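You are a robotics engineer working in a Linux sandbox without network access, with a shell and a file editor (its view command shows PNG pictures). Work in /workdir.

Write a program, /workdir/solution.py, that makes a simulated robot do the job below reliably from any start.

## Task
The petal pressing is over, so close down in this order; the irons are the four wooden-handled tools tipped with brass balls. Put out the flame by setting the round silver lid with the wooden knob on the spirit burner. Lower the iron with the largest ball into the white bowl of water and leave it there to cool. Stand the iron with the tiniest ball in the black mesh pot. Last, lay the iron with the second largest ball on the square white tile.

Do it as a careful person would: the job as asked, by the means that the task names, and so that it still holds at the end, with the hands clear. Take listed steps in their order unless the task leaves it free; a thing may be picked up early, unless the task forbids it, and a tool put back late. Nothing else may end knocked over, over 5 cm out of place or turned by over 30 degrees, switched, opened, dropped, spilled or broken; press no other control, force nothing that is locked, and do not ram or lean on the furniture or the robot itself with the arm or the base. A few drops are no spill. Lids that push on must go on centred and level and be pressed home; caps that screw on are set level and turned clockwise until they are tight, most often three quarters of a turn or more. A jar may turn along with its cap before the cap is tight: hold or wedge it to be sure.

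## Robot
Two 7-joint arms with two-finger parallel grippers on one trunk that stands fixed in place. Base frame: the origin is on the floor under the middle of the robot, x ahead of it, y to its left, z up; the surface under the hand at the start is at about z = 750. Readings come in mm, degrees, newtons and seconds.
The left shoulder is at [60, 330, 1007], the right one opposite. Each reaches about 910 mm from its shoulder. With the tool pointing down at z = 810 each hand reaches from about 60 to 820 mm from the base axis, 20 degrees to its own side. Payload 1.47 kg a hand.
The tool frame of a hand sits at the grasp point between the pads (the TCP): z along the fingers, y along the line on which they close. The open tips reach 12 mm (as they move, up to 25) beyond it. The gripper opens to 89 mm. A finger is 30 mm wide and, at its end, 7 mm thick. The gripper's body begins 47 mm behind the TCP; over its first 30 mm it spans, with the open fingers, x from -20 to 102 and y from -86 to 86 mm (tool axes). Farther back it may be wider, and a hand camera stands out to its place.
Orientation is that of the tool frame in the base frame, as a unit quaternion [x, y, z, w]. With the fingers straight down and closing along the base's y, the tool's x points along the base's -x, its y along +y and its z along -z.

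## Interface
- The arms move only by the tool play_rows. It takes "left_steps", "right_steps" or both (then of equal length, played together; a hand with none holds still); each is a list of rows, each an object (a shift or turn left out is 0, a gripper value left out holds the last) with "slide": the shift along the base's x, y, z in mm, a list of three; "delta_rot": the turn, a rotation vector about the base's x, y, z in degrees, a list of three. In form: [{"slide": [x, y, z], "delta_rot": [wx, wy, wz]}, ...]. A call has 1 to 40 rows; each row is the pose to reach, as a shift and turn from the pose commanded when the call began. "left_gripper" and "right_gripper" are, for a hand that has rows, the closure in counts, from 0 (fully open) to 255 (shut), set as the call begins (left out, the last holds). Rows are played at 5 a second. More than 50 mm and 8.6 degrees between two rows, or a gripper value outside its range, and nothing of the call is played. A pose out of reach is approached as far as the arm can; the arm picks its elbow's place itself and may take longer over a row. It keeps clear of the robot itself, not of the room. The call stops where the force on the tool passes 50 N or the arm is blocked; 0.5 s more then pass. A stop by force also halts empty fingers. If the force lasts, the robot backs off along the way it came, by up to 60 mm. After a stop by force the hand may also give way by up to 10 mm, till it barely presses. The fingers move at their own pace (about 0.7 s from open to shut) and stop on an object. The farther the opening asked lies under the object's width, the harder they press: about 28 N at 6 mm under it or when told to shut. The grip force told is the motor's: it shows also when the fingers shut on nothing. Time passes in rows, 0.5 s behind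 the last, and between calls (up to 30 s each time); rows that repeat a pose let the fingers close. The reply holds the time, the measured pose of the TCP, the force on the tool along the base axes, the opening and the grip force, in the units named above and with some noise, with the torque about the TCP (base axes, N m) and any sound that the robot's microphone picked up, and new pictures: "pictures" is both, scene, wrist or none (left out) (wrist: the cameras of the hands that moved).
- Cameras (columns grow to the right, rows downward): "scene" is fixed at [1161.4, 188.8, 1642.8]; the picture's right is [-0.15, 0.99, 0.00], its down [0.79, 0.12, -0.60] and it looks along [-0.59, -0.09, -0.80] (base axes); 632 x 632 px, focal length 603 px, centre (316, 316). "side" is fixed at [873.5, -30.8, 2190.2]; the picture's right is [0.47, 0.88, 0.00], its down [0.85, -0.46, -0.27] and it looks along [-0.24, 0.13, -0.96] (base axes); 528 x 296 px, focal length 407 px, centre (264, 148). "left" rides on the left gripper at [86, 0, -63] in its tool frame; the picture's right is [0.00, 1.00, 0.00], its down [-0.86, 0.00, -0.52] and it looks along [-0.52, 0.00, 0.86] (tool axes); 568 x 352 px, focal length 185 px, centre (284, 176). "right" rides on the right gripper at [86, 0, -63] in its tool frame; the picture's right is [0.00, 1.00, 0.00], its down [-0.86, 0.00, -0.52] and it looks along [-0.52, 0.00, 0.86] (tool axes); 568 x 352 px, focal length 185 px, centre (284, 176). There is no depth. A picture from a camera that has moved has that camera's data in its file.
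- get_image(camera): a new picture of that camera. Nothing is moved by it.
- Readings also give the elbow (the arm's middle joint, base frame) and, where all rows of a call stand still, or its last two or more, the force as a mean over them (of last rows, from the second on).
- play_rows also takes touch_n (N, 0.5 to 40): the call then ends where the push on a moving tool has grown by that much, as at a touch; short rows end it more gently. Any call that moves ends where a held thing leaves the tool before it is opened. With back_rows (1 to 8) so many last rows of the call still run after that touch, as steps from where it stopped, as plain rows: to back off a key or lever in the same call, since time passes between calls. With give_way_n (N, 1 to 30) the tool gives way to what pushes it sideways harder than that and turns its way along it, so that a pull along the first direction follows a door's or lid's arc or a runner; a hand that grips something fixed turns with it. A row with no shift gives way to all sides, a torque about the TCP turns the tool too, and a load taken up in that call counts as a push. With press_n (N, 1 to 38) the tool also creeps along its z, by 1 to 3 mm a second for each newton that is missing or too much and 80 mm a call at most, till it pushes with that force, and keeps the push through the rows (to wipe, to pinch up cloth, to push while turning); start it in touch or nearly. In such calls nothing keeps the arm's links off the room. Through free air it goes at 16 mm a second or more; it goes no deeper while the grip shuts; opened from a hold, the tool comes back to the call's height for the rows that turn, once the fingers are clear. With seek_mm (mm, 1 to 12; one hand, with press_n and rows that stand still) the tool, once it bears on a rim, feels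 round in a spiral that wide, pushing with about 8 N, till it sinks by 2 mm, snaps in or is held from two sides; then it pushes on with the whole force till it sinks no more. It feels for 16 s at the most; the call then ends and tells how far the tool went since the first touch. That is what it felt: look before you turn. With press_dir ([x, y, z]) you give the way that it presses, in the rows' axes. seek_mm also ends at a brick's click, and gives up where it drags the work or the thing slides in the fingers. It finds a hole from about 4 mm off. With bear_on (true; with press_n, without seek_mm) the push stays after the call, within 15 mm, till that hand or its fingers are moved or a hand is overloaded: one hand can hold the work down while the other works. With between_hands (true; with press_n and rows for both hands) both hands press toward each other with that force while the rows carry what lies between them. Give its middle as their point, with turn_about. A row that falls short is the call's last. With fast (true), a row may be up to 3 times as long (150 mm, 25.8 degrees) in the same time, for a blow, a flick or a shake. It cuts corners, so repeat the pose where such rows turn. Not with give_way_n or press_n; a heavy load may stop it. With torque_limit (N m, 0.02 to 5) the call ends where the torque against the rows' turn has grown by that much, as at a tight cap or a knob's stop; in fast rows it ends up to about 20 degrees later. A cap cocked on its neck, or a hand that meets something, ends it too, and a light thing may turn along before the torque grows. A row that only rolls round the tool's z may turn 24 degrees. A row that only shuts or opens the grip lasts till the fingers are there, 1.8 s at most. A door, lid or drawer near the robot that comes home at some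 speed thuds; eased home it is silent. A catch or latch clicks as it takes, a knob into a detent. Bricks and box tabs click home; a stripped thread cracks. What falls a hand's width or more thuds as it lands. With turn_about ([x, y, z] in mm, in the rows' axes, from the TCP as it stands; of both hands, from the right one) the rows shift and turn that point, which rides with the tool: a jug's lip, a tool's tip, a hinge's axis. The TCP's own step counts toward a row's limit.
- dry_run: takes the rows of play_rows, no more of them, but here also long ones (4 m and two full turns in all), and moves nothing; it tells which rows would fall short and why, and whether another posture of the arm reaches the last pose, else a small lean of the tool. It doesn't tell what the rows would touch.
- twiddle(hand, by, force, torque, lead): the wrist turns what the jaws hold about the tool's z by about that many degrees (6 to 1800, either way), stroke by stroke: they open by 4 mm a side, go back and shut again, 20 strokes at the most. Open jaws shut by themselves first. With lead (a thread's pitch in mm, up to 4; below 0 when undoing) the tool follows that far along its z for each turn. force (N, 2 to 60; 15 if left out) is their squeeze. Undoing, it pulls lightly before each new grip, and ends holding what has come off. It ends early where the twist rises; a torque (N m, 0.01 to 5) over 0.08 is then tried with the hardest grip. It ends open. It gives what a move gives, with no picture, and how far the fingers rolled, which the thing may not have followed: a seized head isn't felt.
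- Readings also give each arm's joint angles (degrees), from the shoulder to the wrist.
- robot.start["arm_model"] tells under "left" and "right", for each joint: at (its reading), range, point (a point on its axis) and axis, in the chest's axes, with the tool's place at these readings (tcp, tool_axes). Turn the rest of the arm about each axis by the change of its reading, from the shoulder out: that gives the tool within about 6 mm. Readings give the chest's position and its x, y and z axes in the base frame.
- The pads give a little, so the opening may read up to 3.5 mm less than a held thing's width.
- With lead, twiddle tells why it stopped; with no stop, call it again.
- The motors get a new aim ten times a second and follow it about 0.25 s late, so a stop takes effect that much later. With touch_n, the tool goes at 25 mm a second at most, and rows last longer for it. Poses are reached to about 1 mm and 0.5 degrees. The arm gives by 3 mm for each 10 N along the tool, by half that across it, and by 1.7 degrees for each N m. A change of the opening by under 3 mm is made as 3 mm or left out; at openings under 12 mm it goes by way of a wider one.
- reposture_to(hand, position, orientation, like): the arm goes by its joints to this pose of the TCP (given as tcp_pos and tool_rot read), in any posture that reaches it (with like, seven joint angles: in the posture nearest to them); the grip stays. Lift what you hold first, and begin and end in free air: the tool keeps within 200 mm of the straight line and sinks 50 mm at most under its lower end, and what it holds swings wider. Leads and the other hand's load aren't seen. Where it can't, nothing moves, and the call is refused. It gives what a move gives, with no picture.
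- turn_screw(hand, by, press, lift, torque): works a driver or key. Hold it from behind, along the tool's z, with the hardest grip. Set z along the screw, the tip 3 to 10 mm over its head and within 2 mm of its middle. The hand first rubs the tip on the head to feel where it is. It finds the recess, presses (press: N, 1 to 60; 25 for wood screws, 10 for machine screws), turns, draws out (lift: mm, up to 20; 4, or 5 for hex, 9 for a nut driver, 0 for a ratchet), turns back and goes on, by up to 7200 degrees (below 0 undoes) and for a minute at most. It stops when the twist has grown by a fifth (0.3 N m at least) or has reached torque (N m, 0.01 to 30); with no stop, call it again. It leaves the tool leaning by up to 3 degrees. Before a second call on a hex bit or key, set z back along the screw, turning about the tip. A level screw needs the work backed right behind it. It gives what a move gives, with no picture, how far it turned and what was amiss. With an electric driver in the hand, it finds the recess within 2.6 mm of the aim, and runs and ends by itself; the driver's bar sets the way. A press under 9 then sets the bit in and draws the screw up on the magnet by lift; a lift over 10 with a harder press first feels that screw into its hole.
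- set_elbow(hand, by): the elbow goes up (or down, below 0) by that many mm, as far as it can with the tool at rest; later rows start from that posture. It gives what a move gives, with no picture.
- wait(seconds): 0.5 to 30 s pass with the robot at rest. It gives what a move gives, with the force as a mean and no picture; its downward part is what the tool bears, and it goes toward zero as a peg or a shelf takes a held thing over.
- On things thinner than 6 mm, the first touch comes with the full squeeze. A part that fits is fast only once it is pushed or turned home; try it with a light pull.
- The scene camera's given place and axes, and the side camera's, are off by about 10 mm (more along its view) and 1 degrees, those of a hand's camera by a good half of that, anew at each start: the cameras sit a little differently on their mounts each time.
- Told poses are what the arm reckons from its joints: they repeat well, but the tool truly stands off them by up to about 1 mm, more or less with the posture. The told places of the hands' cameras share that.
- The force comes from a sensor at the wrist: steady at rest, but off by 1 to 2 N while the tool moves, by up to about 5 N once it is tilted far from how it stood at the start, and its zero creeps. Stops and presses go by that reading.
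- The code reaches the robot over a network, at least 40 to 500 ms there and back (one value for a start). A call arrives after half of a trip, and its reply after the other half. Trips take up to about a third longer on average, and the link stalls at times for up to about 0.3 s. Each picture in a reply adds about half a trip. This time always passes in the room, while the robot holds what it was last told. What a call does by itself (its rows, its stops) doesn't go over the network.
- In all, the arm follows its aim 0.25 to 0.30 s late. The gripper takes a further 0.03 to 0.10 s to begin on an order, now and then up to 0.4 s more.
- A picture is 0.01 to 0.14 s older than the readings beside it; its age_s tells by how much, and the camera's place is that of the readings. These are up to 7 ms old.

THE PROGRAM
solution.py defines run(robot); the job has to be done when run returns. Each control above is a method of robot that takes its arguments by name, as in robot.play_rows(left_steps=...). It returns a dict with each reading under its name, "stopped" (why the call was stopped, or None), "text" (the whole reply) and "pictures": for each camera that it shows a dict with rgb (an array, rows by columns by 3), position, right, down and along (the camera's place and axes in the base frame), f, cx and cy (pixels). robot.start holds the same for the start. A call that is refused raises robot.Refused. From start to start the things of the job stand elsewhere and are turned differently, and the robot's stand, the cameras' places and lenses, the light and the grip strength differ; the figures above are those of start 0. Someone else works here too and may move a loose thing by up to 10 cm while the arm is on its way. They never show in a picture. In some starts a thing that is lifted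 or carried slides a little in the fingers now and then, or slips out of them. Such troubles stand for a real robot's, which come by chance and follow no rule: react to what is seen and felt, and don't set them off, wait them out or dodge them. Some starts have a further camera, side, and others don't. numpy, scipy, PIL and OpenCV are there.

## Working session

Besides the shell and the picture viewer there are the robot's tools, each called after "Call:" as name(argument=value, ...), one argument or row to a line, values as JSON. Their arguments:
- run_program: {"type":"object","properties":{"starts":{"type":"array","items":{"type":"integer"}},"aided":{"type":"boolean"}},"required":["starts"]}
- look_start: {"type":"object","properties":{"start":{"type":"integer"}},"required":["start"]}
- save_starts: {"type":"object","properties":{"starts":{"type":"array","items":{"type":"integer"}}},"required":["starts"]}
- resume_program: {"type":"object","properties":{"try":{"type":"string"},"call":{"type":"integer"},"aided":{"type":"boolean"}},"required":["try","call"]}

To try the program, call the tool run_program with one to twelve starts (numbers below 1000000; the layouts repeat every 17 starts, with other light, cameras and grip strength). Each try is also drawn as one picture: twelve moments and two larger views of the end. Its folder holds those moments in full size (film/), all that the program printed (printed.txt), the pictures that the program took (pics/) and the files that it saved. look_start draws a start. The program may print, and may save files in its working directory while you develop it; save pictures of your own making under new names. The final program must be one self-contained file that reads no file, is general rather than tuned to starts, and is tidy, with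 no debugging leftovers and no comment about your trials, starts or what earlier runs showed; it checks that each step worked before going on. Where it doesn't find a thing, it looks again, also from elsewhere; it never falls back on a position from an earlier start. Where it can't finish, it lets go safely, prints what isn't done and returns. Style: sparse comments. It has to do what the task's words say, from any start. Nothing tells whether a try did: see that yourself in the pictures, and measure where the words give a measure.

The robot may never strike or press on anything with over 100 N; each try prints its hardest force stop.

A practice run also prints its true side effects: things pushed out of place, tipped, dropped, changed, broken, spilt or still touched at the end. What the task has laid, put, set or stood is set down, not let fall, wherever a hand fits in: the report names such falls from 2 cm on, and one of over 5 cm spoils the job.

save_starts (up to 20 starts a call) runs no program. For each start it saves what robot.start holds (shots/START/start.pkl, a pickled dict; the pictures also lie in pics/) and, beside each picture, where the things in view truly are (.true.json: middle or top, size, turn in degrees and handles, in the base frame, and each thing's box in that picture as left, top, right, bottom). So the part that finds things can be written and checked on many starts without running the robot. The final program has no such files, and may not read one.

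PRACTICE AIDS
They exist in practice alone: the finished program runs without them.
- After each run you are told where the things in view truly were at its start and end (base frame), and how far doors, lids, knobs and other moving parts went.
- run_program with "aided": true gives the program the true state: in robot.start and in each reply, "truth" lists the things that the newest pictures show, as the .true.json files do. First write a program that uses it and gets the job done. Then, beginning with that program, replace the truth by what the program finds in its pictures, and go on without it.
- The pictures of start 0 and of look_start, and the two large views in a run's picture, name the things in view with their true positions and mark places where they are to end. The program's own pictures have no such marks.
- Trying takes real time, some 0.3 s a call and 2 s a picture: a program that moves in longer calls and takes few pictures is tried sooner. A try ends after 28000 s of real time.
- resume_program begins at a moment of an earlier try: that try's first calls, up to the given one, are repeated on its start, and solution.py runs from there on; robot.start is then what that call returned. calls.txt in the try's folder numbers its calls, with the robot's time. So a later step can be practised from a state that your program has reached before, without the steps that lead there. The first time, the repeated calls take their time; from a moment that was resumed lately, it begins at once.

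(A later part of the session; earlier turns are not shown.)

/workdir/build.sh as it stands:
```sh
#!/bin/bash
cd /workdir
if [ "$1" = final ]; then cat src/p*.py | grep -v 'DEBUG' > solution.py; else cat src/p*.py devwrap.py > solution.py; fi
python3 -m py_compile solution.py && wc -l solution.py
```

```bash
cd /workdir && ./build.sh final && cp solution.py /tmp/final_view.py && wc solution.py && sed -n 1,420p solution.py
```

```text
1529 solution.py
 1529  8219 70148 solution.py
"""Closes down a petal-pressing table: lid on the burner, three irons to the bowl, the pot and the tile."""
import contextlib
import functools
import itertools

import cv2
import numpy as np
from scipy import ndimage
from scipy.optimize import least_squares
from scipy.spatial.transform import Rotation

TABLE = 750.0
UP = np.array([0.0, 0.0, 1.0])
HANDS = ("left", "right")


# ---------------------------------------------------------------- geometry

def unit(v):
    v = np.asarray(v, float)
    return v / np.maximum(np.linalg.norm(v, axis=-1, keepdims=True), 1e-9)


def wrap(angle):
    return (angle + 180) % 360 - 180


def ramp(x, zero, one):
    return np.clip((x - zero) / (one - zero), 0, 1)


def rot(vector):
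    return Rotation.from_rotvec(vector, degrees=True).as_matrix()


def rotvec(matrix):
    return Rotation.from_matrix(matrix).as_rotvec(degrees=True)


def direction(yaw, rise=0.0):
    a, b = np.radians(yaw), np.radians(rise)
    return np.array([np.cos(a) * np.cos(b), np.sin(a) * np.cos(b), np.sin(b)])


def azimuth(v):
    return np.degrees(np.arctan2(v[1], v[0]))


def elevation(v):
    return np.degrees(np.arctan2(v[2], np.hypot(v[0], v[1])))


def at_height(p, z):
    return np.array([p[0], p[1], z], float)


def apart(a, b):
    return float(np.hypot(a[0] - b[0], a[1] - b[1]))


def tool_frame(yaw, tilt=0.0):
    """Fingers down, camera side toward yaw; tilt swings the fingers toward yaw."""
    return rot(UP * yaw) @ rot([0, -tilt, 0]) @ np.diag([1.0, -1.0, -1.0])


# ---------------------------------------------------------------- cameras

class Grid:
    """A square raster on a level plane, rows along x and columns along y."""

    def __init__(self, low, high, step):
        self.low, self.step = np.array(low[:2], float), step
        self.shape = tuple(int(n) for n in (np.array(high[:2]) - self.low) / step + 1)

    def points(self, z):
        spots = np.indices(self.shape).transpose(1, 2, 0) * self.step + self.low
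        return np.dstack([spots, np.full(self.shape, z)])

    def place(self, row, col, z):
        return np.array([self.low[0] + row * self.step, self.low[1] + col * self.step, z])

    def cell(self, p):
        return tuple(np.round((np.asarray(p[:2]) - self.low) / self.step).astype(int))


WORKSPACE = Grid((100, -660), (1100, 660), 2.0)


class Camera:
    """What is learnt about one camera: its mount's error (shift, turn, in its own axes) and colour gains."""

    def __init__(self, name):
        self.name, self.mount, self.gains = name, np.zeros(6), np.ones(3, np.float32)


class View:
    """One picture, less what the fingers (open by gap) and the blockers (balls) hide."""

    def __init__(self, camera, picture, gap=None, blockers=()):
        self.camera = camera
        self.rgb = np.asarray(picture["rgb"], np.float32)
        self.f, self.middle = picture["f"], np.array([picture["cx"], picture["cy"]]) - 0.5
        axes = np.column_stack([picture["right"], picture["down"], picture["along"]])
        self.told = np.array(picture["position"], float), Rotation.from_matrix(axes).as_matrix()
        self.clear = np.ones(self.rgb.shape[:2], np.float32)
        if gap is not None:
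            self._mask_fingers(gap)
        for centre, radius in blockers:
            self._mask_ball(centre, radius)

    def pose(self, mount=None):
        mount = self.camera.mount if mount is None else mount
        return self.told[0] + self.told[1] @ mount[:3], self.told[1] @ rot(mount[3:])

    def project(self, points):
        eye, axes = self.pose()
        c = (np.asarray(points, float) - eye) @ axes
        return np.where(c[..., 2:] > 5, c[..., :2] / np.maximum(c[..., 2:], 5) * self.f + self.middle, -1e4)

    def sample(self, layer, pixels):
        pixels = np.asarray(pixels, np.float32)
        return cv2.remap(layer, pixels[..., 0], pixels[..., 1], cv2.INTER_LINEAR)

    def sees(self, points):
        return self.sample(self.clear, self.project(points)[None])[0] > 0.99

    def from_above(self, layer, grid, z):
        pixels = self.project(grid.points(z))
        return self.sample(layer, pixels), self.sample(self.clear, pixels) > 0.99

    def pixel_size(self, p):
        eye, axes = self.pose()
        return max((p - eye) @ axes[:, 2], 1.0) / self.f

    def layers(self):
        """How much each pixel looks like each material, from 0 to 1."""
        r, g, b = cv2.split(cv2.GaussianBlur(self.rgb, (0, 0), 0.55) * self.camera.gains)
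        yellow, red = (g - b) / (g + b + 25), (r - g) / (r + g + 10)
        wood = ramp(yellow, 0.035, 0.125) * ramp(red, -0.04, 0.02) * ramp(red, 0.36, 0.26)
        grey = ramp(red, 0.19, 0.06) * (1 - wood)
        return {"wood": wood, "grey": grey, "pale": ramp(np.minimum(g, b), 60, 190) * (1 - wood),
                "black": grey * ramp(g, 110, 75) * ramp(red, -0.2, -0.1),
                "blue": ramp(yellow, -0.07, -0.17) * ramp(red, -0.2, -0.1) * ramp(red, 0.25, 0.15)}

    def _mask_fingers(self, gap):
        s = gap / 89
        outline = np.array([(-6 + 74 * s, 12 + 16 * s), (26 + 88 * s, 12 + 16 * s), (50 + 110 * s, 70 + 15 * s),
                            (170 + 90 * s, 150), (190 + 90 * s, 180), (-6 + 105 * s, 180), (-6 + 70 * s, 90)])
        for side in (-1, 1):
            corners = outline * (side, 1) * self.f / 185 + self.middle
            cv2.fillPoly(self.clear, [corners.astype(np.int32)], 0)
        self.clear[-28:] = 0

    def _mask_ball(self, centre, radius):
        eye = self.pose()[0]
        ray = unit(centre - eye)
        a = unit(np.cross(ray, [0.3, 0.5, 0.8]))
        turn = np.linspace(0, 2 * np.pi, 16)[:, None]
        ring = self.project(centre + radius * (np.cos(turn) * a + np.sin(turn) * np.cross(ray, a)))
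        if np.abs(ring).max() < 5000:
            cv2.fillPoly(self.clear, [ring.astype(np.int32)], 0)


def balance_colours(views):
    """Sets each camera's gains so that the table's wood, the reddest half of its views, looks the same."""
    grid = Grid((250, -400), (900, 400), 6.0)
    for camera in {view.camera for view in views}:
        tops = [view.from_above(view.rgb, grid, TABLE) for view in views if view.camera is camera]
        pixels = np.concatenate([top[seen] for top, seen in tops])
        red = (pixels[:, 0] - pixels[:, 1]) / (pixels[:, 0] + pixels[:, 1] + 10)
        if len(pixels) > 200:
            camera.gains = np.float32([80, 47, 45]) / np.median(pixels[red > np.median(red)], axis=0)


def texture_tracks(views, reach):
    """Patches of the table top that several views share, as lists of (view index, pixel)."""
    grid, half, maps = WORKSPACE, 9, []
    for view in views:
        top, seen = view.from_above(np.log(view.rgb.mean(2) + 20), grid, TABLE + 3)
        eye = view.pose()[0]
        seen &= np.linalg.norm(grid.points(TABLE)[..., :2] - eye[:2], axis=2) < 1.35 * (eye[2] - TABLE)
        top = cv2.GaussianBlur(top, (0, 0), 0.9) - cv2.GaussianBlur(top, (0, 0), 4)
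        maps.append((top, cv2.erode(seen.astype(np.uint8), np.ones((2 * half + 7,) * 2), borderValue=0)))
    margin, tracks = half + reach, []
    taken = np.zeros(grid.shape, np.uint8)
    taken[margin:-margin, margin:-margin] = 1
    for i, (top, seen) in enumerate(maps):
        corners = cv2.goodFeaturesToTrack(np.tanh(top * 15), 350, 0.01, 10, mask=seen & taken, blockSize=11)
        for col, row in [] if corners is None else corners[:, 0].astype(int):
            patch = top[row - half:row + half + 1, col - half:col + half + 1]
            track = [(i, grid.place(row, col, TABLE + 3))]
            for j, (other, other_seen) in enumerate(maps):
                if j == i or not other_seen[row, col]:
                    continue
                area = other[row - margin:row + margin + 1, col - margin:col + margin + 1]
                score = cv2.matchTemplate(area, patch, cv2.TM_CCOEFF_NORMED)
                r, c = np.unravel_index(score.argmax(), score.shape)
                if score[r, c] < 0.75 or min(r, c) == 0 or max(r, c) == 2 * reach:
                    continue
                s = score[r - 1:r + 2, c - 1:c + 2].astype(float)
                mixed = (s[2, 2] + s[0, 0] - s[0, 2] - s[2, 0]) / 4
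                curve = np.array([[s[0, 1] + s[2, 1] - 2 * s[1, 1], mixed], [mixed, s[1, 0] + s[1, 2] - 2 * s[1, 1]]])
                if np.linalg.eigvalsh(curve)[1] > -0.025:
                    continue
                dr, dc = np.linalg.solve(curve, [s[0, 1] - s[2, 1], s[1, 0] - s[1, 2]]) / 2
                track.append((j, grid.place(row + r - reach + dr, col + c - reach + dc, TABLE + 3)))
            if len(track) > 1:
                tracks.append([(j, views[j].project(p)) for j, p in track])
                cv2.circle(taken, (int(col), int(row)), 7, 0, -1)
    return tracks


def calibrate(views):
    """Corrects the camera mounts so that all views agree on the table's texture; returns the misfit in mm."""
    cameras = list(dict.fromkeys(view.camera for view in views))
    spread = np.concatenate([[6, 6, 6, 0.7, 0.7, 0.7] if camera.name in HANDS else [10, 10, 20, 1, 1, 1]
                             for camera in cameras])
    misfit = np.inf
    for reach, tolerance in ((22, 3.0), (7, 1.0), (5, 0.6)):
        tracks = texture_tracks(views, reach)
        if len(tracks) < 30:
            return np.inf
        which = np.array([j for track in tracks for j, _ in track])
        point = np.array([k for k, track in enumerate(tracks) for _ in track])
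        rays = np.array([np.append((px - views[j].middle) / views[j].f, 1) for track in tracks for j, px in track])
        weight = np.ones(len(which))

        def misses(x):
            poses = [view.pose(x.reshape(-1, 6)[cameras.index(view.camera)]) for view in views]
            eyes = np.array([p[0] for p in poses])[which]
            d = np.einsum("nij,nj->ni", np.array([p[1] for p in poses])[which], rays)
            slope = d[:, :2] / d[:, 2:]
            hit = eyes[:, :2] + slope * (TABLE - eyes[:, 2:])
            total = np.bincount(point, weight)
            for a in (hit, slope):
                for k in (0, 1):
                    a[:, k] -= (np.bincount(point, weight * a[:, k]) / total)[point]
            firmness = np.bincount(point, weight * (slope ** 2).sum(1))
            height = -np.bincount(point, weight * (slope * hit).sum(1)) / (firmness + 1e-3)
            return hit + slope * height[point, None], height, firmness

        def residuals(x):
            miss, height, _ = misses(x)
            return np.concatenate([(miss * np.sqrt(weight)[:, None]).ravel(), height * on_table, 2 * x / spread])

        x = np.concatenate([camera.mount for camera in cameras])
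        for scale in (6, 3, 1.5, 1, 1):
            miss, height, firmness = misses(x)
            weight = 1 / (1 + (miss ** 2).sum(1) / (scale * tolerance) ** 2) ** 2 + 1e-6
            on_table = 0.3 * np.sqrt(np.minimum(firmness, 1)) / (1 + (height / (2 * scale * tolerance)) ** 2)
            x = least_squares(residuals, x, x_scale=spread, max_nfev=4).x
        for camera, mount in zip(cameras, x.reshape(-1, 6)):
            camera.mount = mount
        misfit = float(np.median(np.linalg.norm(misses(x)[0], axis=1)))
    return misfit


# ---------------------------------------------------------------- things

def circle(radius, n=24):
    turn = np.arange(n) * 2 * np.pi / n
    return radius * np.column_stack([np.cos(turn), np.sin(turn)])


def circles(*radii):
    return np.vstack([circle(r) for r in radii])


def lattice(along, across):
    return np.array(list(itertools.product(along, across)), float)


def ring(centre, radius, axis=UP, n=36, first=(1.0, 0.0, 0.0)):
    """Points and outward normals of a circle round the axis."""
    b = unit(np.cross(axis, first))
    normals = circle(1, n) @ np.array([np.cross(b, axis), b])
    return centre + radius * normals, normals


def band_outline(centre, radius, height, eye):
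    points, normals = ring(centre, radius)
    away = normals @ unit(at_height(centre - eye, 0))
    return points + np.outer(np.clip(3 * away, -1, 1) * height / 2, UP), normals


def ball_outline(centre, radius, eye, first=(0.6, 0.8, 0.0), n=20):
    return ring(centre, radius, unit(centre - eye), n, first)


def pile(centre, radius, low, high):
    """Balls that cover an upright cylinder."""
    size = 14
    spots = np.vstack([circle(radius - size, 12), [[0, 0]]]) + centre[:2]
    heights = np.linspace(low + size, high - size, int((high - low) / 20) + 1)
    return np.array([(*spot, z, size + 2) for spot in spots for z in heights])


class Thing:
    """A shape with its pose x, of which x[:3] is its place.

    outline(eye) lists its edges as (layer inside, points, outward normals).
    probes() lists what lies round its place, seen from above, as (layer, present, height, offsets).
    """
    turns = (0,)
    any_edge = 0.0  # the worth of an edge that shows in colour but not in the layer
    least = 0.55  # the agreement that the first probe needs
    enough = 0.6  # the support that a find needs

    def __init__(self, x):
        self.x = np.array(x, float)
        self.support = self.seen = 0.0

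    @property
    def place(self):
        return self.x[:3]

    @classmethod
    def at(cls, spot, turn):
        return cls(at_height(spot, cls.level))

    def fallen(self):
        return self.at(self.place, 0)


class Iron(Thing):
    """x: the place of the handle's neck, yaw and rise toward the ball, the ball's radius."""
    level, turns = TABLE + 15, range(0, 360, 3)
    spread, tracking = (20, 20, 6, 10, 4, 3), (5, 5, 1, 5, 1, 0.3)
    enough = 0.68
    NECK, SHAFT_END, THICKEST = 100.0, 178.5, 14.6
    PROFILE = np.array([(14, 13), (22, 14.3), (30, 14.6), (42, 14.2), (57, 12.5), (70, 10.8), (76, 10.4),
                        (84, 11.3), (92, 12.8), (98, 13), (104, 11.5)])

    @classmethod
    def at(cls, spot, turn):
        return cls([*spot[:2], cls.level, turn, 0, 10])

    @classmethod
    def along(cls, place, axis, radius):
        return cls([*place, azimuth(axis), elevation(axis), radius])

    @property
    def axis(self):
        return direction(*self.x[3:5])

    @property
    def radius(self):
        return self.x[5]

    @property
    def ball(self):
        return self.station(self.SHAFT_END + self.radius)

    @property
    def middle(self):
        return self.station(self.SHAFT_END / 2 + self.radius)

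    def station(self, from_butt):
        return self.place + np.multiply.outer(np.asarray(from_butt) - self.NECK, self.axis)

    def fallen(self):
        return Iron([*self.x[:2], self.level, self.x[3], 0, self.radius])

    def moved(self, shift, turn):
        return Iron.along(shift + turn @ self.place, turn @ self.axis, self.radius)

    def balls(self):
        stations = np.array([13, 30, 52, 74, 97, 114, 137, 160, self.SHAFT_END + self.radius])
        return np.column_stack([self.station(stations), [13, 14.6, 13, 11, 13, 8, 3, 3, self.radius]])

    def outline(self, eye):
        axis, stations = self.axis, np.linspace(18, 102, 13)
        centres, radii = self.station(stations), np.interp(stations, *self.PROFILE.T)[:, None]
        side = unit(np.cross(axis, centres - eye))
        butt = ball_outline(self.station(13), 13, eye, -axis)
        ball = ball_outline(self.ball, self.radius, eye, -axis)
        return [("wood", np.vstack([centres + radii * side, centres - radii * side]), np.vstack([side, -side])),
                ("wood", *(part[np.arange(-4, 5)] for part in butt)),
                ("wood", *(part[3:-2] for part in ball))]

    @staticmethod
    def probes():
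        return [("wood", 1, 0, lattice(range(-92, 1, 13), (-6, 0, 6))),
                ("wood", 0, 0, lattice(range(-90, 60, 20), (-22, 22))),
                ("wood", 0, 0, np.vstack([lattice((-108, 15), (-5, 0, 5)), lattice((27, 47, 67), (-10, 10))])),
                ("wood", 1, 0, lattice((37, 57, 74, 80, 83, 86), (0,)))]


class Lid(Thing):
    """x: the middle of the knob, and the slopes of the lid's axis."""
    level, any_edge = TABLE + 32, 0.45
    spread, tracking = (20, 20, 6, 0.05, 0.05), (5, 5, 1, 0.01, 0.01)
    enough = 0.66
    KNOB, KNOB_HEIGHT, RADIUS, SKIRT = 10.0, 32.0, 33.2, 13.5

    @classmethod
    def at(cls, spot, turn):
        return cls([*spot[:2], cls.level, 0, 0])

    @property
    def axis(self):
        return unit([*self.x[3:], 1])

    @property
    def mouth(self):
        return self.place - self.KNOB_HEIGHT * self.axis

    def moved(self, shift, turn):
        axis = turn @ self.axis
        return Lid([*(shift + turn @ self.place), *(axis[:2] / axis[2])])

    def balls(self):
        rim = ring(self.mouth + 7 * self.axis, self.RADIUS - 7, self.axis, 12)[0]
        return np.vstack([np.column_stack([rim, np.full(12, 8)]), [*self.place, self.KNOB]])

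    def outline(self, eye):
        return [("wood", *ball_outline(self.place, self.KNOB, eye, n=28)),
                ("grey", *ring(self.mouth + self.SKIRT * self.axis, self.RADIUS, self.axis))]
```

```bash
cd /workdir && sed -n 420,850p solution.py
```

```text
    @staticmethod
    def probes():
        return [("wood", 1, 0, circles(3, 7)), ("wood", 0, 0, circles(17)),
                ("grey", 1, -18, circles(24, 29)), ("wood", 0, -18, circles(28, 38))]


class Burner(Thing):
    """x: the middle of the ring of blue flames at its top."""
    level = TABLE + 47
    spread, tracking = (20, 20, 3), (0.7, 0.7, 0.2)
    least, enough = 0.15, 0.28
    FLAMES, NECK = 27.2, 15.0

    @property
    def seat(self):
        return self.place - self.NECK * UP

    def balls(self):
        return pile(self.place, 40, TABLE, self.place[2] + 2)

    def outline(self, eye):
        return [("blue", *ring(self.place, self.FLAMES, n=48))]

    @staticmethod
    def probes():
        return [("blue", 1, 0, circles(22, 25)), ("blue", 0, 0, circles(32, 38)), ("grey", 1, 0, circles(33)),
                ("wood", 1, 20, circles(4))]


class Bowl(Thing):
    """x: the middle of the rim."""
    level, any_edge = TABLE + 55, 0.45
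    spread, tracking = (20, 20, 0.5), (5, 5, 0.1)
    RADIUS, DEPTH = 58.4, 48.5

    def balls(self):
        return pile(self.place, self.RADIUS + 2, TABLE, self.place[2] + 2)

    def outline(self, eye):
        return [("pale", *ring(self.place, self.RADIUS, n=48))]

    @staticmethod
    def probes():
        return [("pale", 1, 0, circles(10, 30, 46, 53)), ("pale", 1, 0, circles(53)), ("pale", 0, 0, circles(63))]


class Pot(Thing):
    """x: the middle of the rim."""
    level = TABLE + 97
    spread, tracking = (20, 20, 0.5), (5, 5, 0.1)
    enough = 0.4
    RADIUS, DEPTH, ENTRY = 40.7, 93.0, 118.0

    def balls(self):
        return pile(self.place, self.RADIUS + 1, TABLE, self.place[2] + 2)

    def outline(self, eye):
        return [("black", *ring(self.place, self.RADIUS)),
                ("black", *band_outline(self.place - self.DEPTH * UP, self.RADIUS, 8, eye))]

    @staticmethod
    def probes():
        return [("black", 1, -93, circles(10, 24, 35)), ("grey", 0, -93, circles(48)),
                ("black", 1, 0, circles(39)), ("black", 0, 0, circles(47))]


class Tile(Thing):
    """x: the middle of its top, and its yaw."""
    level, turns = TABLE + 8, range(0, 90, 3)
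    spread, tracking = (20, 20, 0.3, 10), (5, 5, 0.1, 5)
    least = 0.75
    HALF = 100.0

    @classmethod
    def at(cls, spot, turn):
        return cls([*spot[:2], cls.level, turn])

    def balls(self):
        return np.zeros((0, 4))

    def outline(self, eye):
        normals = np.repeat([direction(self.x[3] + 90 * i) for i in range(4)], 10, axis=0)
        along = np.tile(np.linspace(-85, 85, 10), 4)[:, None] * np.cross(UP, normals)
        return [("pale", self.place + self.HALF * normals + along, normals)]

    @staticmethod
    def probes():
        def border(half):
            side = lattice(np.linspace(-90, 90, 7), (-half, half))
            return np.vstack([side, side[:, ::-1]])
        return [("pale", 1, 0, circles(30, 85)), ("pale", 1, 0, border(92)), ("pale", 0, 0, border(108))]


# ---------------------------------------------------------------- finding things

def edges_near(view, thing, reach):
    """For each outline point: the best edge across it, its normal, how clear it is, and whether it is in view."""
    scale = view.pixel_size(thing.place)
    span = float(np.clip(reach / scale, 2, 20))
    steps = np.arange(-int(2 * span) - 5, int(2 * span) + 6) / 2
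    found = []
    for layer, points, normals in thing.outline(view.pose()[0]):
        pixels = view.project(points)
        across = unit(view.project(points + 0.5 * normals) - pixels)
        lines = pixels[:, None] + steps[:, None] * across[:, None]
        inside, colour = view.sample(view.layers[layer], lines), view.sample(view.rgb, lines) * view.camera.gains
        change = np.linalg.norm(ndimage.gaussian_filter1d(colour, 1.2, axis=1, order=1), axis=2)[:, 4:-4]
        clarity = np.maximum(inside[:, 1:-7] - inside[:, 8:], thing.any_edge * ramp(change, 3, 12))
        offsets = steps[4:-4]
        best = (clarity * np.sqrt(change) * np.exp(-0.5 * (offsets / span) ** 2)).argmax(1)
        near = (np.abs(offsets - offsets[best, None]) <= 1) * change ** 3 + 1e-9
        offset = (near * offsets).sum(1) / near.sum(1)
        seen = view.sample(view.clear, pixels[:, None] + np.array([[-2], [2]]) * across[:, None]).min(1) > 0.99
        found.append((pixels + offset[:, None] * across, across, clarity[np.arange(len(best)), best] * seen, seen))
    return [np.concatenate(part) for part in zip(*found)]


def fit(thing, views, reaches=(8, 4, 2.5), spread=None):
    """Moves the thing's outline onto the edges in the views. support is the share of it that is borne out."""
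    kind, guess = type(thing), thing.x
    spread = np.array(kind.spread if spread is None else spread, float)

    def misses(x):
        parts = []
        for view, (targets, across, _, _) in zip(views, edges):
            points = np.vstack([part[1] for part in kind(x).outline(view.pose()[0])])
            parts.append(((view.project(points) - targets) * across).sum(1))
        return np.concatenate(parts)

    def residuals(x):
        return np.concatenate([misses(x) * weight, (x - guess) / spread])

    for reach in reaches:
        edges = [edges_near(view, thing, reach) for view in views]
        clarity, seen = (np.concatenate([edge[i] for edge in edges]) for i in (2, 3))
        scale = np.concatenate([np.full(len(e[2]), view.pixel_size(thing.place)) for view, e in zip(views, edges)])
        x = thing.x
        for tolerance in (reach, reach / 2, reach / 4):
            weight = ramp(clarity, 0.15, 0.7) / (1 + (misses(x) / np.maximum(tolerance / scale, 1)) ** 2)
            base = residuals(x)
            slopes = np.column_stack([(residuals(x + 0.01 * d) - base) / 0.01 for d in np.diag(spread)])
            x = x - spread * np.linalg.lstsq(slopes, base, rcond=None)[0]
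        thing = kind(x)
    agrees = (clarity > 0.3) & (np.abs(misses(thing.x)) < np.maximum(1.2, 1.5 / scale))
    thing.seen = seen.sum() * len(views) / len(seen)
    thing.support = agrees.sum() / max(seen.sum(), 1) if thing.seen > 0.3 else 0.0
    return thing


def candidates(kind, views, grid, count):
    """The best places and turns for a kind of thing in the views, merged from above."""
    @functools.cache
    def merged(layer, height):
        total, weights = np.zeros(grid.shape), np.zeros(grid.shape)
        for view in views:
            top, seen = view.from_above(view.layers[layer], grid, kind.level + height)
            total += top * seen
            weights += seen
        return (total + 0.005) / (weights + 0.01)

    def agreement(probe, cells, turn):
        layer, present, height, offsets = probe
        shifts = np.round(offsets @ rot(UP * turn)[:2, :2].T / grid.step).astype(int)
        rows, cols = np.clip(cells[:, None] + shifts, 0, np.array(grid.shape) - 1).transpose(2, 0, 1)
        share = merged(layer, height)[rows, cols].mean(1)
        return share if present else 1 - share

    probes = kind.probes()
    cells = np.indices(grid.shape).reshape(2, -1).T
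    first = agreement(("wood", 1, 0, circle(4, 6)) if kind is Iron else (*probes[0][:3], probes[0][3][::3]), cells, 0)
    unseen = np.abs(first - 0.5) < 1e-6
    cells = cells[(first > kind.least) & ~unseen]
    if not len(cells):
        return []
    scores = np.array([np.prod([agreement(probe, cells, turn) for probe in probes], axis=0) for turn in kind.turns])
    turns, scores, found = np.array(kind.turns)[scores.argmax(0)], scores.max(0), []
    while len(found) < count and scores.max() > 0.05:
        i = scores.argmax()
        found.append(kind.at(grid.place(*cells[i], 0), turns[i]))
        scores[np.linalg.norm(cells - cells[i], axis=1) * grid.step < 22] = 0
    return found


def iron_contrast(places, axes, radii, views):
    """For many irons at once: how well each outline divides wood and brass from the rest."""
    stations = np.linspace(18, 102, 8)
    sides = [(s, r * t, 0, t) for s, r in zip(stations, np.interp(stations, *Iron.PROFILE.T)) for t in (-1, 1)]
    ends = [(s, t, n, 0) for s, n in ((1, -1), (109, 1)) for t in (-4, 0, 4)]
    outline = np.tile(np.array(sides + ends + [(Iron.SHAFT_END, 0, *n) for n in circle(-1, 14)[2:-1]]), (len(radii), 1, 1))
    outline[:, -11:, :2] += radii[:, None, None] * (outline[:, -11:, 2:] + (1, 0))
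    total = np.zeros(len(radii))
    for view in views:
        basis = np.stack([axes, unit(np.cross(axes, places - view.pose()[0]))], 1)
        inner, outer = (view.project(places[:, None] + (outline[..., :2] - (Iron.NECK, 0) + d * outline[..., 2:]) @ basis)
                        for d in (-2.5, 3.5))
        wood = view.layers["wood"]
        total += ((view.sample(wood, inner) - view.sample(wood, outer)) * view.sample(view.clear, outer)).sum(1)
    return total


def size_ball(iron, views):
    radii = np.arange(3.0, 26.0)
    contrast = iron_contrast(np.tile(iron.place, (len(radii), 1)), np.tile(iron.axis, (len(radii), 1)), radii, views)
    return Iron([*iron.x[:5], radii[contrast.argmax()]])


def best_iron(places, axes, radius, views):
    """Fits the likeliest of many poses of a known iron."""
    places, axes = np.array(places), np.array(axes)
    contrast, fits = iron_contrast(places, axes, np.full(len(axes), radius), views), []
    for _ in range(3):
        i = contrast.argmax()
        fits.append(fit(Iron.along(places[i], axes[i], radius), views, spread=(5, 5, 5, 8, 8, 0.1)))
        contrast[(np.linalg.norm(places - places[i], axis=1) < 8) & (axes @ axes[i] > 0.995)] = -np.inf
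    return max(fits, key=lambda iron: iron.support * iron.seen)


def find(kind, views, grid=WORKSPACE):
    """All things of a kind that the views bear out, the best first."""
    fits = []
    for guess in candidates(kind, views, grid, 7 if kind is Iron else 3):
        near = [view for view in views if view.sees(ring(guess.place, 40)[0]).any()]
        near = sorted(near, key=lambda view: np.linalg.norm(view.pose()[0] - guess.place) / view.f)[:6]
        if near:
            if kind is Iron:
                guess = size_ball(fit(size_ball(guess, near), near, (6,)), near)
            fits.append(fit(guess, near))
    found = []
    for thing in sorted(fits, key=lambda thing: -thing.support):
        if thing.support >= kind.enough and all(apart(thing.place, other.place) > 20 for other in found):
            found.append(thing)
    return found


# ---------------------------------------------------------------- arms

OPEN = 89.0
LENS = np.array([86.0, 0.0, -63.0])
SIGHT = np.array([-0.52, 0.0, 0.854])


class Trouble(Exception):
    """A step did not go as planned."""


class OutOfReach(Trouble):
    """No posture of the arm gets there."""


def finger_reach(gap):
    """How far the finger tips stand beyond the TCP at this opening."""
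    return np.interp(gap, [0, 20, 45, 65, 89], [25, 24.5, 22.5, 19, 12])


def swing_and_yaw(frame):
    swing = unit(np.cross(-UP, frame[:, 2])) * np.degrees(np.arccos(np.clip(-frame[2, 2], -1, 1)))
    return swing, azimuth(rot(-swing) @ frame[:, 0])


def hand_balls(p, frame, gap):
    """The gripper without its finger ends, as rows of x, y, z, radius."""
    side = 26 + 0.38 * gap
    balls = np.array([(*LENS, 21), (58, 0, -105, 16), (-46, 0, -100, 24), (0, side, -40, 22), (0, -side, -40, 22),
                      (0, 24, -90, 38), (0, -24, -90, 38), (0, 0, -135, 46), (0, 0, -185, 44), (0, 0, -240, 52)], float)
    balls[:, :3] = balls[:, :3] @ frame.T + p
    return balls


def finger_balls(p, frame, gap):
    tip = finger_reach(gap)
    balls = np.array([(x, y * (gap / 2 + r), z, r) for x in (-11, 0, 11) for y in (-1, 1)
                      for z, r in ((tip - 4, 4), (tip - 16, 5), (tip - 30, 7))], float)
    balls[:, :3] = balls[:, :3] @ frame.T + p
    return balls


def clearance(balls, others):
    if not len(others):
        return np.inf
    between = np.linalg.norm(balls[:, None, :3] - others[None, :, :3], axis=2)
    return float((between - balls[:, None, 3] - others[None, :, 3]).min())


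class Kinematics:
    def __init__(self, start, hand):
        model = start["arm_model"][hand]
        chest, origin = np.array(start["chest axes"]), np.array(start["chest position"])
        self.rest = np.array(model["at"])
        self.low, self.high = np.array(model["range"], float).T + [[2], [-2]]
        self.low[3], self.high[3] = 30, 174  # the elbow is straight a little below and folded shut a little above
        self.points = np.array(model["point"]) @ chest + origin
        self.axes = unit(np.array(model["axis"]) @ chest)
        self.tcp = np.array(model["tcp"]) @ chest + origin
        self.tool = (np.array(model["tool_axes"]) @ chest).T
        self.shoulder = self.points[0]

    def forward(self, q):
        turn, shift, points, axes = np.tile(np.eye(3), (len(q), 1, 1)), np.zeros((len(q), 3)), [], []
        for i in range(7):
            points.append(turn @ self.points[i] + shift)
            axes.append(turn @ self.axes[i])
            turn = turn @ rot(np.outer(q[:, i] - self.rest[i], self.axes[i]))
            shift = points[-1] - turn @ self.points[i]
        return turn @ self.tcp + shift, turn @ self.tool, np.stack(points, 1), np.stack(axes, 1)

    def solve(self, places, frames, q):
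        """Joint angles for many poses at once, and each posture's strain (infinite out of reach)."""
        for i in range(70):
            tcp, tool, points, axes = self.forward(q)
            miss = np.hstack([places - tcp, 200 * np.radians(rotvec(frames @ tool.transpose(0, 2, 1)))])
            jt = np.concatenate([np.cross(axes, tcp[:, None] - points), 200 * axes], 2)
            j = jt.transpose(0, 2, 1)
            ease = np.maximum(self.low + 15 - q, 0) - np.maximum(q - self.high + 15, 0)
            ease[:, 2] -= 0.15 * q[:, 2]
            ease = np.radians(ease[..., None]) * (0.3 if i < 55 else 0)
            step = jt @ np.linalg.solve(j @ jt + 60 * np.eye(6), miss[..., None] - j @ ease) + ease
            step = np.degrees(step[..., 0])
            q = np.clip(q + step / np.maximum(np.abs(step).max(1, keepdims=True) / 15, 1), self.low, self.high)
        room = np.minimum(q - self.low, self.high - q)
        strain = (ramp(room, 25, 0) ** 2).sum(1) + (q[:, 2] / 90) ** 2 + (q[:, 4] / 110) ** 2
        strain += 0.6 * ramp(q[:, 3], 100, 40) + ramp(q[:, 5], 20, -5)
        return q, np.where(np.linalg.norm(miss, axis=1) < 1, strain, np.inf)

    def postures(self, poses):
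        """The easiest posture for each pose, and its strain."""
        places, frames = (np.array(part) for part in zip(*poses))
        seeds = np.array([(-0.8 * swivel, 10, swivel, 95, 0, 70, roll)
                          for swivel, roll in ((0, -120), (0, 0), (0, 120), (-50, -80), (50, 80))], float)
        q = np.tile(seeds, (len(poses), 1, 1))
        q[:, :, 0] += np.sign(self.axes[0, 2]) * azimuth((places - self.shoulder).T)[:, None]
        q, strain = self.solve(places.repeat(len(seeds), 0), frames.repeat(len(seeds), 0), q.reshape(-1, 7))
        best = strain.reshape(len(poses), -1).argmin(1) + len(seeds) * np.arange(len(poses))
        return q[best], strain[best]

    def balls(self, q, gap):
        """The arm from the shoulder to the gripper, as rows of x, y, z, radius."""
        tcp, tool, points, axes = (part[0] for part in self.forward(np.array([q], float)))
        back = axes[4] * np.sign(axes[4] @ (points[3] - points[4]))
        chain = [points[0], points[2], points[3], points[4] + 230 * back, points[4]]
        links = np.vstack([np.linspace(a, b, 5) for a, b in zip(chain, chain[1:])])
        return np.vstack([np.column_stack([links, np.linspace(66, 54, len(links))]), hand_balls(tcp, tool, gap)])


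class Arm:
    def __init__(self, robot, hand, readings):
        self.robot, self.hand, self.readings = robot, hand, readings
        self.model = Kinematics(robot.start, hand)
        self.side = np.sign(self.model.shoulder[1])

    @property
    def pose(self):
        return (np.array(self.readings[self.hand + "_tcp_pos"], float),
                Rotation.from_quat(self.readings[self.hand + "_tool_rot"]).as_matrix())

    @property
    def gap(self):
        return self.readings[self.hand + "_finger_gap"]

    @property
    def joints(self):
        return np.array(self.readings[self.hand + "_joint angles"], float)

    def is_near(self, p, frame, distance, angle):
        p0, frame0 = self.pose
        return np.linalg.norm(p - p0) < distance and np.linalg.norm(rotvec(frame @ frame0.T)) < angle

    def line(self, p, frame=None, step=35.0, turn=7.0, start=None):
        """Poses on a straight way, turning in the sense that keeps the last joint in its range."""
        p0, frame0 = start or self.pose
        frame = frame0 if frame is None else frame
        (swing0, yaw0), (swing1, yaw1) = swing_and_yaw(frame0), swing_and_yaw(frame)
        out0, out1 = (azimuth(a - 150 * f[:, 2] - self.model.shoulder) for a, f in ((p0, frame0), (p, frame)))
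        yaw = wrap(yaw1 - yaw0)
        if abs(yaw) > 40:
            before = wrap(yaw0 - out0)
            if start is None and abs(before) > 120:
                before = (yaw0 - out0) % (-360 * np.sign(self.joints[6] * self.model.axes[0, 2] or 1))
            yaw = out1 + wrap(yaw1 - out1) - out0 - before
        n = int(max(np.linalg.norm(p - p0) / step, np.hypot(yaw, np.linalg.norm(swing1 - swing0)) / turn)) + 1
        pace = np.ones(n) if n < 3 else np.concatenate([[0.3, 0.7], np.ones(n - 2), [0.7, 0.3]])
        return [(p0 + (p - p0) * t, rot(swing0 + (swing1 - swing0) * t) @ tool_frame(yaw0 + yaw * t))
                for t in np.cumsum(pace) / pace.sum()]

    def rows(self, poses):
        p0, frame0 = self.pose
        return {self.hand + "_steps": [{"slide": (p - p0).tolist(), "delta_rot": rotvec(frame @ frame0.T).tolist()}
                                       for p, frame in poses]}

    def can_follow(self, poses):
        picked = np.unique(np.linspace(0, len(poses) - 1, 30).round().astype(int))
        reply = self.robot.dry_run(**self.rows([poses[i] for i in picked]))
        return self.hand + " hand would fall short" not in reply

    def call(self, control, **arguments):
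        reply = getattr(self.robot, control)(**arguments)
        self.readings.update(reply)
        return reply

    def follow(self, poses, gap=None, touch=None):
        """Plays the poses and returns why the arm stopped early, or None."""
        options = {} if touch is None else {"touch_n": touch}
        if gap is not None:
            options[self.hand + "_gripper"] = int(np.clip(round(255 * (1 - gap / OPEN)), 0, 255))
        for i in range(0, len(poses), 24):
            part = poses[i:i + 24]
            stopped = self.call("play_rows", **self.rows(part), **options)["stopped"]
            if stopped:
                return stopped
            if not self.is_near(*part[-1], 6, 4):
                raise OutOfReach("the arm fell short")
        return None

    def reposture(self, places, frame, like):
        """Goes by the joints to one of the places, an early one if it is easy, in a posture that suits like."""
        seeds = self.model.postures([like])[0].repeat(len(places), 0)
        joints, strains = self.model.solve(places, np.array([frame] * len(places)), seeds)
        best = (strains + 0.25 * np.arange(len(places))).argmin()
        try:
            self.call("reposture_to", hand=self.hand, position=places[best].tolist(), like=joints[best].tolist(),
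                      orientation=Rotation.from_matrix(frame).as_quat().tolist())
        except self.robot.Refused as refusal:
            raise OutOfReach(str(refusal)) from refusal

    def grip(self, gap):
        self.follow([self.pose] * 2, gap)


# ---------------------------------------------------------------- the job

KINDS = {"lid": Lid, "burner": Burner, "bowl": Bowl, "pot": Pot, "tile": Tile}
```

```bash
cd /workdir && sed -n 850,1200p solution.py
```

```text
KINDS = {"lid": Lid, "burner": Burner, "bowl": Bowl, "pot": Pot, "tile": Tile}
IRONS = ("large iron", "medium iron", "small iron", "tiny iron")
STEPS = {"lid": "lid on the burner", "large iron": "largest iron into the bowl",
         "tiny iron": "tiniest iron into the pot", "medium iron": "second largest iron onto the tile"}
OVER_CLUTTER, OVER_ALL = TABLE + 72, TABLE + 230
HOVER = 45.0
ATTEMPTS = 12
# Where the right hand's camera looks (x, y), from how far, and the hand's yaw and tilt; mirrored for the left.
SURVEY = ((400, -130, 350, 160, 15), (720, -100, 390, 130, 0), (420, -120, 360, 80, 5), (430, -140, 340, 0, 15))
LOOKOUTS = ((420, 0, 420, 110, 20), (700, -50, 430, 140, 5), (380, -320, 400, 90, 20), (650, -350, 420, 110, 10))


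def lowest(balls):
    return float((balls[:, 2] - balls[:, 3]).min())


def turn_between(a, b):
    return rot(unit(np.cross(a, b)) * np.degrees(np.arccos(np.clip(a @ b, -1, 1))))


def shifted(thing, other):
    if isinstance(thing, Iron):
        return float(np.linalg.norm(thing.station([0, 180]) - other.station([0, 180]), axis=1).max())
    return apart(thing.place, other.place)


def iron_grasp(station, tilt, iron):
    """The hand's pose on a handle, with the camera toward the ball and the finger tips clear of what is below."""
    frame = tool_frame(iron.x[3], tilt)
    floor = lowest(iron.balls()[:5])
    floor = TABLE if floor < TABLE + 3 else floor
    spot = iron.station(station)
    tips = finger_reach(26) * -frame[2, 2] + 15 * abs(frame[2, 0])
    return spot - frame[:, 2] * max((floor + 2 + tips - spot[2]) / -frame[2, 2], 9), frame


def lid_grasp(yaw, lid):
    frame = tool_frame(yaw)
    if elevation(lid.axis) < 85:
        frame = turn_between(UP, lid.axis) @ frame
    return lid.place - 12 * frame[:, 2], frame


def arc(pose, pivot, centre, degrees):
    """The hand keeps its frame while the pivot in its fingers rises on an arc about the centre."""
    axis = unit(np.cross(UP, centre - pivot))
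    return [(pose[0] + (rot(axis * angle) - np.eye(3)) @ (pivot - centre), pose[1])
            for angle in np.linspace(0, degrees, int(abs(degrees) / 4) + 2)]


class Hold:
    """A thing in a hand, as it was with the hand at one pose."""

    def __init__(self, thing, pose):
        self.thing, (self.p, self.frame) = thing, pose

    def thing_at(self, pose):
        turn = pose[1] @ self.frame.T
        return self.thing.moved(pose[0] - turn @ self.p, turn)

    def pose_for(self, point, goal, turn):
        """The hand's pose that turns the thing and brings one of its points to the goal."""
        return goal + turn @ (self.p - point), turn @ self.frame

    def pointing(self, yaw, rise):
        """The turn that points an iron this way without rolling it."""
        return tool_frame(yaw, rise) @ tool_frame(*self.thing.x[3:5]).T

    @property
    def pivot(self):
        """The point of an iron's axis that lies between the pads."""
        pads = self.p + 14 * self.frame[:, 2]
        return self.thing.place + self.thing.axis * ((pads - self.thing.place) @ self.thing.axis)


class Job:
    def __init__(self, robot):
        self.robot = robot
        readings = dict(robot.start)
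        self.arms = [Arm(robot, hand, readings) for hand in HANDS]
        self.cameras = {name: Camera(name) for name in ("scene", *HANDS)}
        self.things = {}
        self.placed = []
        self.setbacks = {}
        self.ledge = 0.0
        self.carried = self.hold = None

    # ---- looking

    def view(self, name, picture, mask_fingers=True):
        gap, blockers = None, []
        for arm in self.arms:
            if arm.hand == name:
                gap = arm.gap if mask_fingers else None
            else:
                blockers += [(ball[:3], ball[3] + 8) for ball in arm.model.balls(arm.joints, arm.gap)]
                blockers += [(ball[:3], ball[3] + 5) for ball in finger_balls(*arm.pose, arm.gap)]
        return View(self.cameras[name], picture, gap, blockers)

    def look(self, names=None, mask_fingers=True):
        return [self.view(name, self.robot.get_image(camera=name)["pictures"][name], mask_fingers)
                for name in names or ("scene", self.arm.hand)]

    def aim(self, x, y, distance, yaw, tilt):
        frame = tool_frame(yaw, tilt)
        self.travel(np.array([x, y, TABLE]) - frame @ (LENS + distance * SIGHT), frame)

    def views_from(self, spots):
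        for x, y, distance, yaw, tilt in spots:
            try:
                self.aim(x, -self.arm.side * y, distance, -self.arm.side * yaw, tilt)
            except OutOfReach:
                continue
            yield self.look([self.arm.hand])[0]

    def survey(self):
        views = [self.view(name, picture) for name, picture in self.robot.start["pictures"].items()
                 if name in self.cameras]
        for spots in (SURVEY, LOOKOUTS, SURVEY):
            fresh = []
            for arm in self.arms:
                self.use(arm)
                fresh += self.look(["scene"]) + list(self.views_from(spots))
            views += fresh
            balance_colours(views)
            if calibrate(views) > 1.5:
                continue
            irons = sorted(find(Iron, fresh)[:len(IRONS)], key=lambda iron: -iron.radius)
            if len(irons) == len(IRONS):
                self.things.update(zip(IRONS, irons))
            for name, kind in KINDS.items():
                for thing in [thing for thing in find(kind, fresh) if self.could_be(name, thing, fresh)][:1]:
                    self.things[name] = thing
            if len(self.things) == len(KINDS) + len(IRONS):
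                return
        raise Trouble("not found: " + ", ".join(name for name in (*KINDS, *IRONS) if name not in self.things))

    def could_be(self, name, thing, views):
        """Tells the irons apart by their balls, and the lid's knob from those."""
        irons = [self.things[other] for other in IRONS if other in self.things]
        if name in IRONS:
            radius = fit(size_ball(thing, views), views, (3, 2.5)).radius
            nearest = min(abs(iron.radius - radius) for iron in irons)
            return max(radius, thing.radius) > 3 and abs(self.things[name].radius - radius) < nearest + 1.2
        return name != "lid" or all(np.linalg.norm(iron.ball - thing.place) > 22 for iron in irons)

    def spot(self, name, views, everywhere=False):
        """Finds a known thing anew in the views; returns it, or None."""
        last = self.things[name]
        kind = type(last)
        options = [fit(last, views, (5, 3, 2.5), kind.tracking)]
        if everywhere or options[0].support < kind.enough + 0.15 or shifted(options[0], last) > 3:
            grid = WORKSPACE if everywhere else Grid(last.place - 230, last.place + 230, 2.0)
            options += [thing for thing in find(kind, views, grid)
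                        if options[0].support < kind.enough or shifted(thing, options[0]) > 3]
        options = [thing for thing in options if thing.support >= kind.enough and self.could_be(name, thing, views)]
        if not options:
            return None
        self.things[name] = max(options, key=lambda thing: thing.support)
        return self.things[name]

    def locate(self, name):
        """Where a thing is now: seen from here, else from higher up, else from all round."""
        if self.spot(name, self.look()):
            return self.things[name]
        with contextlib.suppress(OutOfReach):
            self.travel(self.arm.pose[0] + 120 * UP, self.arm.pose[1])
        views = self.look()
        if self.spot(name, views, True) or self.spot(name, views[1:]):
            return self.things[name]
        for arm in [self.arm] + [arm for arm in self.arms if arm is not self.arm and not self.hold]:
            self.use(arm)
            before = []
            for view in self.views_from(LOOKOUTS):
                if self.spot(name, [view, *before, *self.look(["scene"])], True) or self.spot(name, [view], True):
                    return self.things[name]
                before = [view]
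        raise Trouble(f"the {name} is nowhere to be seen")

    def refresh(self):
        views = self.look(self.cameras)
        for name in self.things:
            if name not in ("burner", *self.placed):
                self.spot(name, views)

    # ---- moving

    def obstacles(self, *but):
        balls = [thing.balls() for name, thing in self.things.items() if name not in (*but, self.carried)]
        if not self.placed and "burner" in self.things and "burner" not in but:
            balls.append([(*(self.things["burner"].place + height * UP), 35) for height in range(10, 130, 25)])
        return np.vstack([np.zeros((0, 4)), *balls])

    def body(self, pose):
        balls = [hand_balls(*pose, self.arm.gap), finger_balls(*pose, self.arm.gap)]
        return np.vstack(balls + ([self.hold.thing_at(pose).balls()] if self.hold else []))

    def play(self, poses, gap=None, touch=None):
        """Follows the poses; returns whether a touch ended the move."""
        stopped = self.arm.follow(poses, gap, touch)
        if self.hold and (self.arm.gap < 8 or "left the tool" in (stopped or "")):
            name, thing = self.carried, self.hold.thing_at(self.arm.pose)
            self.things[name], self.carried, self.hold = thing.fallen(), None, None
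            raise Trouble(f"the {name} slipped out of the fingers")
        if stopped and touch is None:
            raise Trouble(stopped)
        return bool(stopped)

    def go(self, p, frame=None, step=15.0, touch=None):
        return self.play(self.arm.line(p, frame, step, 4.0), touch=touch)

    def travel(self, p, frame, gap=None, but=()):
        """Goes to a pose by a way that clears everything on the table."""
        arm, obstacles = self.arm, self.obstacles(*but)
        if not arm.is_near(p, frame, 15, 8):
            far = not self.hold and not arm.is_near(at_height(p, arm.pose[0][2]), frame, 130, 50)
            if far or not arm.can_follow(sum(self.clear_way(p, frame, obstacles), [])):
                with contextlib.suppress(OutOfReach):
                    self.swing_toward(p, frame)
        if arm.is_near(p, frame, 15, 8):
            self.play(arm.line(p, frame), gap)
            return
        over, down = self.clear_way(p, frame, obstacles)
        if not arm.can_follow(over + down):
            raise OutOfReach("the arm can't get there")
        self.play(over, gap)
        self.play(down)

    def raised(self, pose, level):
        return pose[0] + max(level - lowest(self.body(pose)), 0) * UP, pose[1]

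    def clear_way(self, p, frame, obstacles):
        arm, pace = self.arm, (25.0, 5.0) if self.hold else (40.0, 7.5)
        for level in np.arange(OVER_CLUTTER, OVER_ALL + 90, 30):
            first, second = self.raised(arm.pose, level), self.raised((p, frame), level)
            across = arm.line(*second, *pace, start=first)
            bodies = [self.body(pose) for pose in across]
            if all(lowest(body) > OVER_CLUTTER - 3 and clearance(body, obstacles) > 12 for body in bodies):
                break
        return arm.line(*first, *pace) + across, arm.line(p, frame, *pace, start=second) if second[0][2] > p[2] else []

    def swing_toward(self, p, frame):
        """Goes high over the table by the joints; long straight moves would twist the arm's posture."""
        arm, first = self.arm, self.raised(self.arm.pose, OVER_ALL)
        if not arm.is_near(*first, 10, 5):
            self.play(arm.line(*first))
        above, inward = self.raised((p, frame), OVER_ALL)[0], unit(at_height(arm.model.shoulder - p, 0))
        arm.reposture(above + np.outer(range(0, 201, 40), inward), frame, like=(p, frame))

    def use(self, arm):
        """Makes this the working arm, with the other one out of its way."""
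        for other in self.arms:
            if other is not arm:
                self.park(other)
        self.arm = arm

    def park(self, arm):
        self.arm = arm
        spot = np.array([380, 470 * arm.side, TABLE + 370])
        if np.linalg.norm(arm.pose[0] - spot) > 20:
            self.travel(spot, tool_frame(-90 * arm.side), None if self.hold else OPEN)

    # ---- taking hold and letting go

    def crowding(self, pose, gap, *but):
        """A cost for how near the hand comes to other things."""
        obstacles = self.obstacles(*but)
        fingers, hand = (clearance(balls(*pose, gap), obstacles) for balls in (finger_balls, hand_balls))
        return max(4 - fingers, 0) + max(15 - hand, 0) / 3

    def grasp(self, name, choose):
        """choose() gives the arm, the opening, and the hand's pose as a function of the thing's."""
        self.ledge, was_blocked = 0.0, False
        for _ in range(8):
            planned = self.things[name]
            arm, gap, pose_on = choose()
            self.use(arm)
            p, frame = pose_on(planned)
            self.travel(p + HOVER * UP, frame, gap, but=[name])
            thing = self.locate(name)
            if shifted(thing, planned) > 8 or np.linalg.norm(self.arm.pose[0] - p) > HOVER + 10:
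                continue
            p, frame = pose_on(thing)
            self.go(p + (HOVER - 10) * UP, frame)
            self.go(p + self.ledge * UP, frame, 12, touch=5)
            height = arm.pose[0][2] - p[2]
            still = fit(thing, self.look([arm.hand], mask_fingers=False), (4, 2.5), type(thing).tracking)
            if height > self.ledge + 2:
                # Spreading the fingers eases a close neighbour aside; a low edge that stays is gripped over.
                arm.grip(gap + 14)
                self.ledge = height + 1.5 if was_blocked and height < 7 else 0.0
                was_blocked = True
            elif still.support > 0.45 and apart(still.place, thing.place) < 4:
                arm.grip(0)
                if 15 < arm.gap < 33:
                    self.carried, self.hold = name, Hold(thing, arm.pose)
                    return
                arm.grip(gap)
            self.go(p + HOVER * UP)
            self.locate(name)
        raise Trouble(f"no grip on the {name}")

    def iron_grasps(self, name, stations, tilts):
        """The reachable grasps of an iron as (cost, arm, opening, pose function), the cheapest first."""
        iron, grasps = self.things[name], []
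        styles = [(0.3 * i + 0.5 * j + self.ledge * tilt / 40, functools.partial(iron_grasp, station, tilt))
                  for i, station in enumerate(stations) for j, tilt in enumerate(tilts)]
        for arm in self.arms:
            strains = arm.model.postures([pose_on(iron) for _, pose_on in styles])[1]
            for strain, (cost, pose_on) in zip(strains, styles):
                crowding, gap = min((self.crowding(pose_on(iron), gap, name) + (46 - gap) / 20, gap)
                                    for gap in (46, 40, 35))
                if np.isfinite(strain):
                    grasps.append((strain + cost + crowding + self.setbacks[arm], arm, gap, pose_on))
        if not grasps:
            raise OutOfReach(f"the {name} is out of reach")
        return sorted(grasps, key=lambda grasp: grasp[0])

    def lift_iron(self, swings):
        """A heavy ball swings down till the handle bears on the hand, so the handle is raised about it first."""
        if swings:
            hold = self.hold
            slack = max(np.degrees(np.arccos(hold.thing.axis @ hold.frame[:, 2])) - 41, 0)
            self.play(arc(self.arm.pose, hold.pivot, hold.thing.ball, slack))
            turn = hold.pointing(hold.thing.x[3], hold.thing.x[4] - slack)
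            self.hold = Hold(hold.thing.moved(hold.thing.ball - turn @ hold.thing.ball, turn), self.arm.pose)
        self.go(self.arm.pose[0] + 75 * UP)
        self.inspect_hold()

    def inspect_hold(self):
        """Measures how the thing sits in the fingers; returns how far it is from where it was thought to be."""
        for _ in range(2):
            views, pose = self.look(mask_fingers=False), self.arm.pose
            hold = Hold(self.hold.thing_at(pose), pose)
            expected, frame = hold.thing, pose[1]
            if isinstance(expected, Iron):
                places, axes = [], []
                for angle in range(-24, 67, 3):
                    turn = rot(frame[:, 1] * -angle)
                    for slide, sink in itertools.product(range(-20, 33, 4), (-4, 0, 4, 8)):
                        axes.append(turn @ expected.axis)
                        places.append(hold.pivot + turn @ (expected.place - hold.pivot)
                                      + slide * axes[-1] + sink * frame[:, 2])
                thing = best_iron(places, axes, expected.radius, views)
            else:
                fits = []
                for angle, sink in ((0, 0), (0, 6), (-15, 3), (15, 3), (-30, 3), (30, 3)):
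                    turn = rot(frame[:, 1] * angle)
                    guess = expected.moved(expected.place - turn @ expected.place + sink * frame[:, 2], turn)
                    fits.append(fit(guess, views, (5, 3, 2), (3, 3, 3, 0.1, 0.1)))
```

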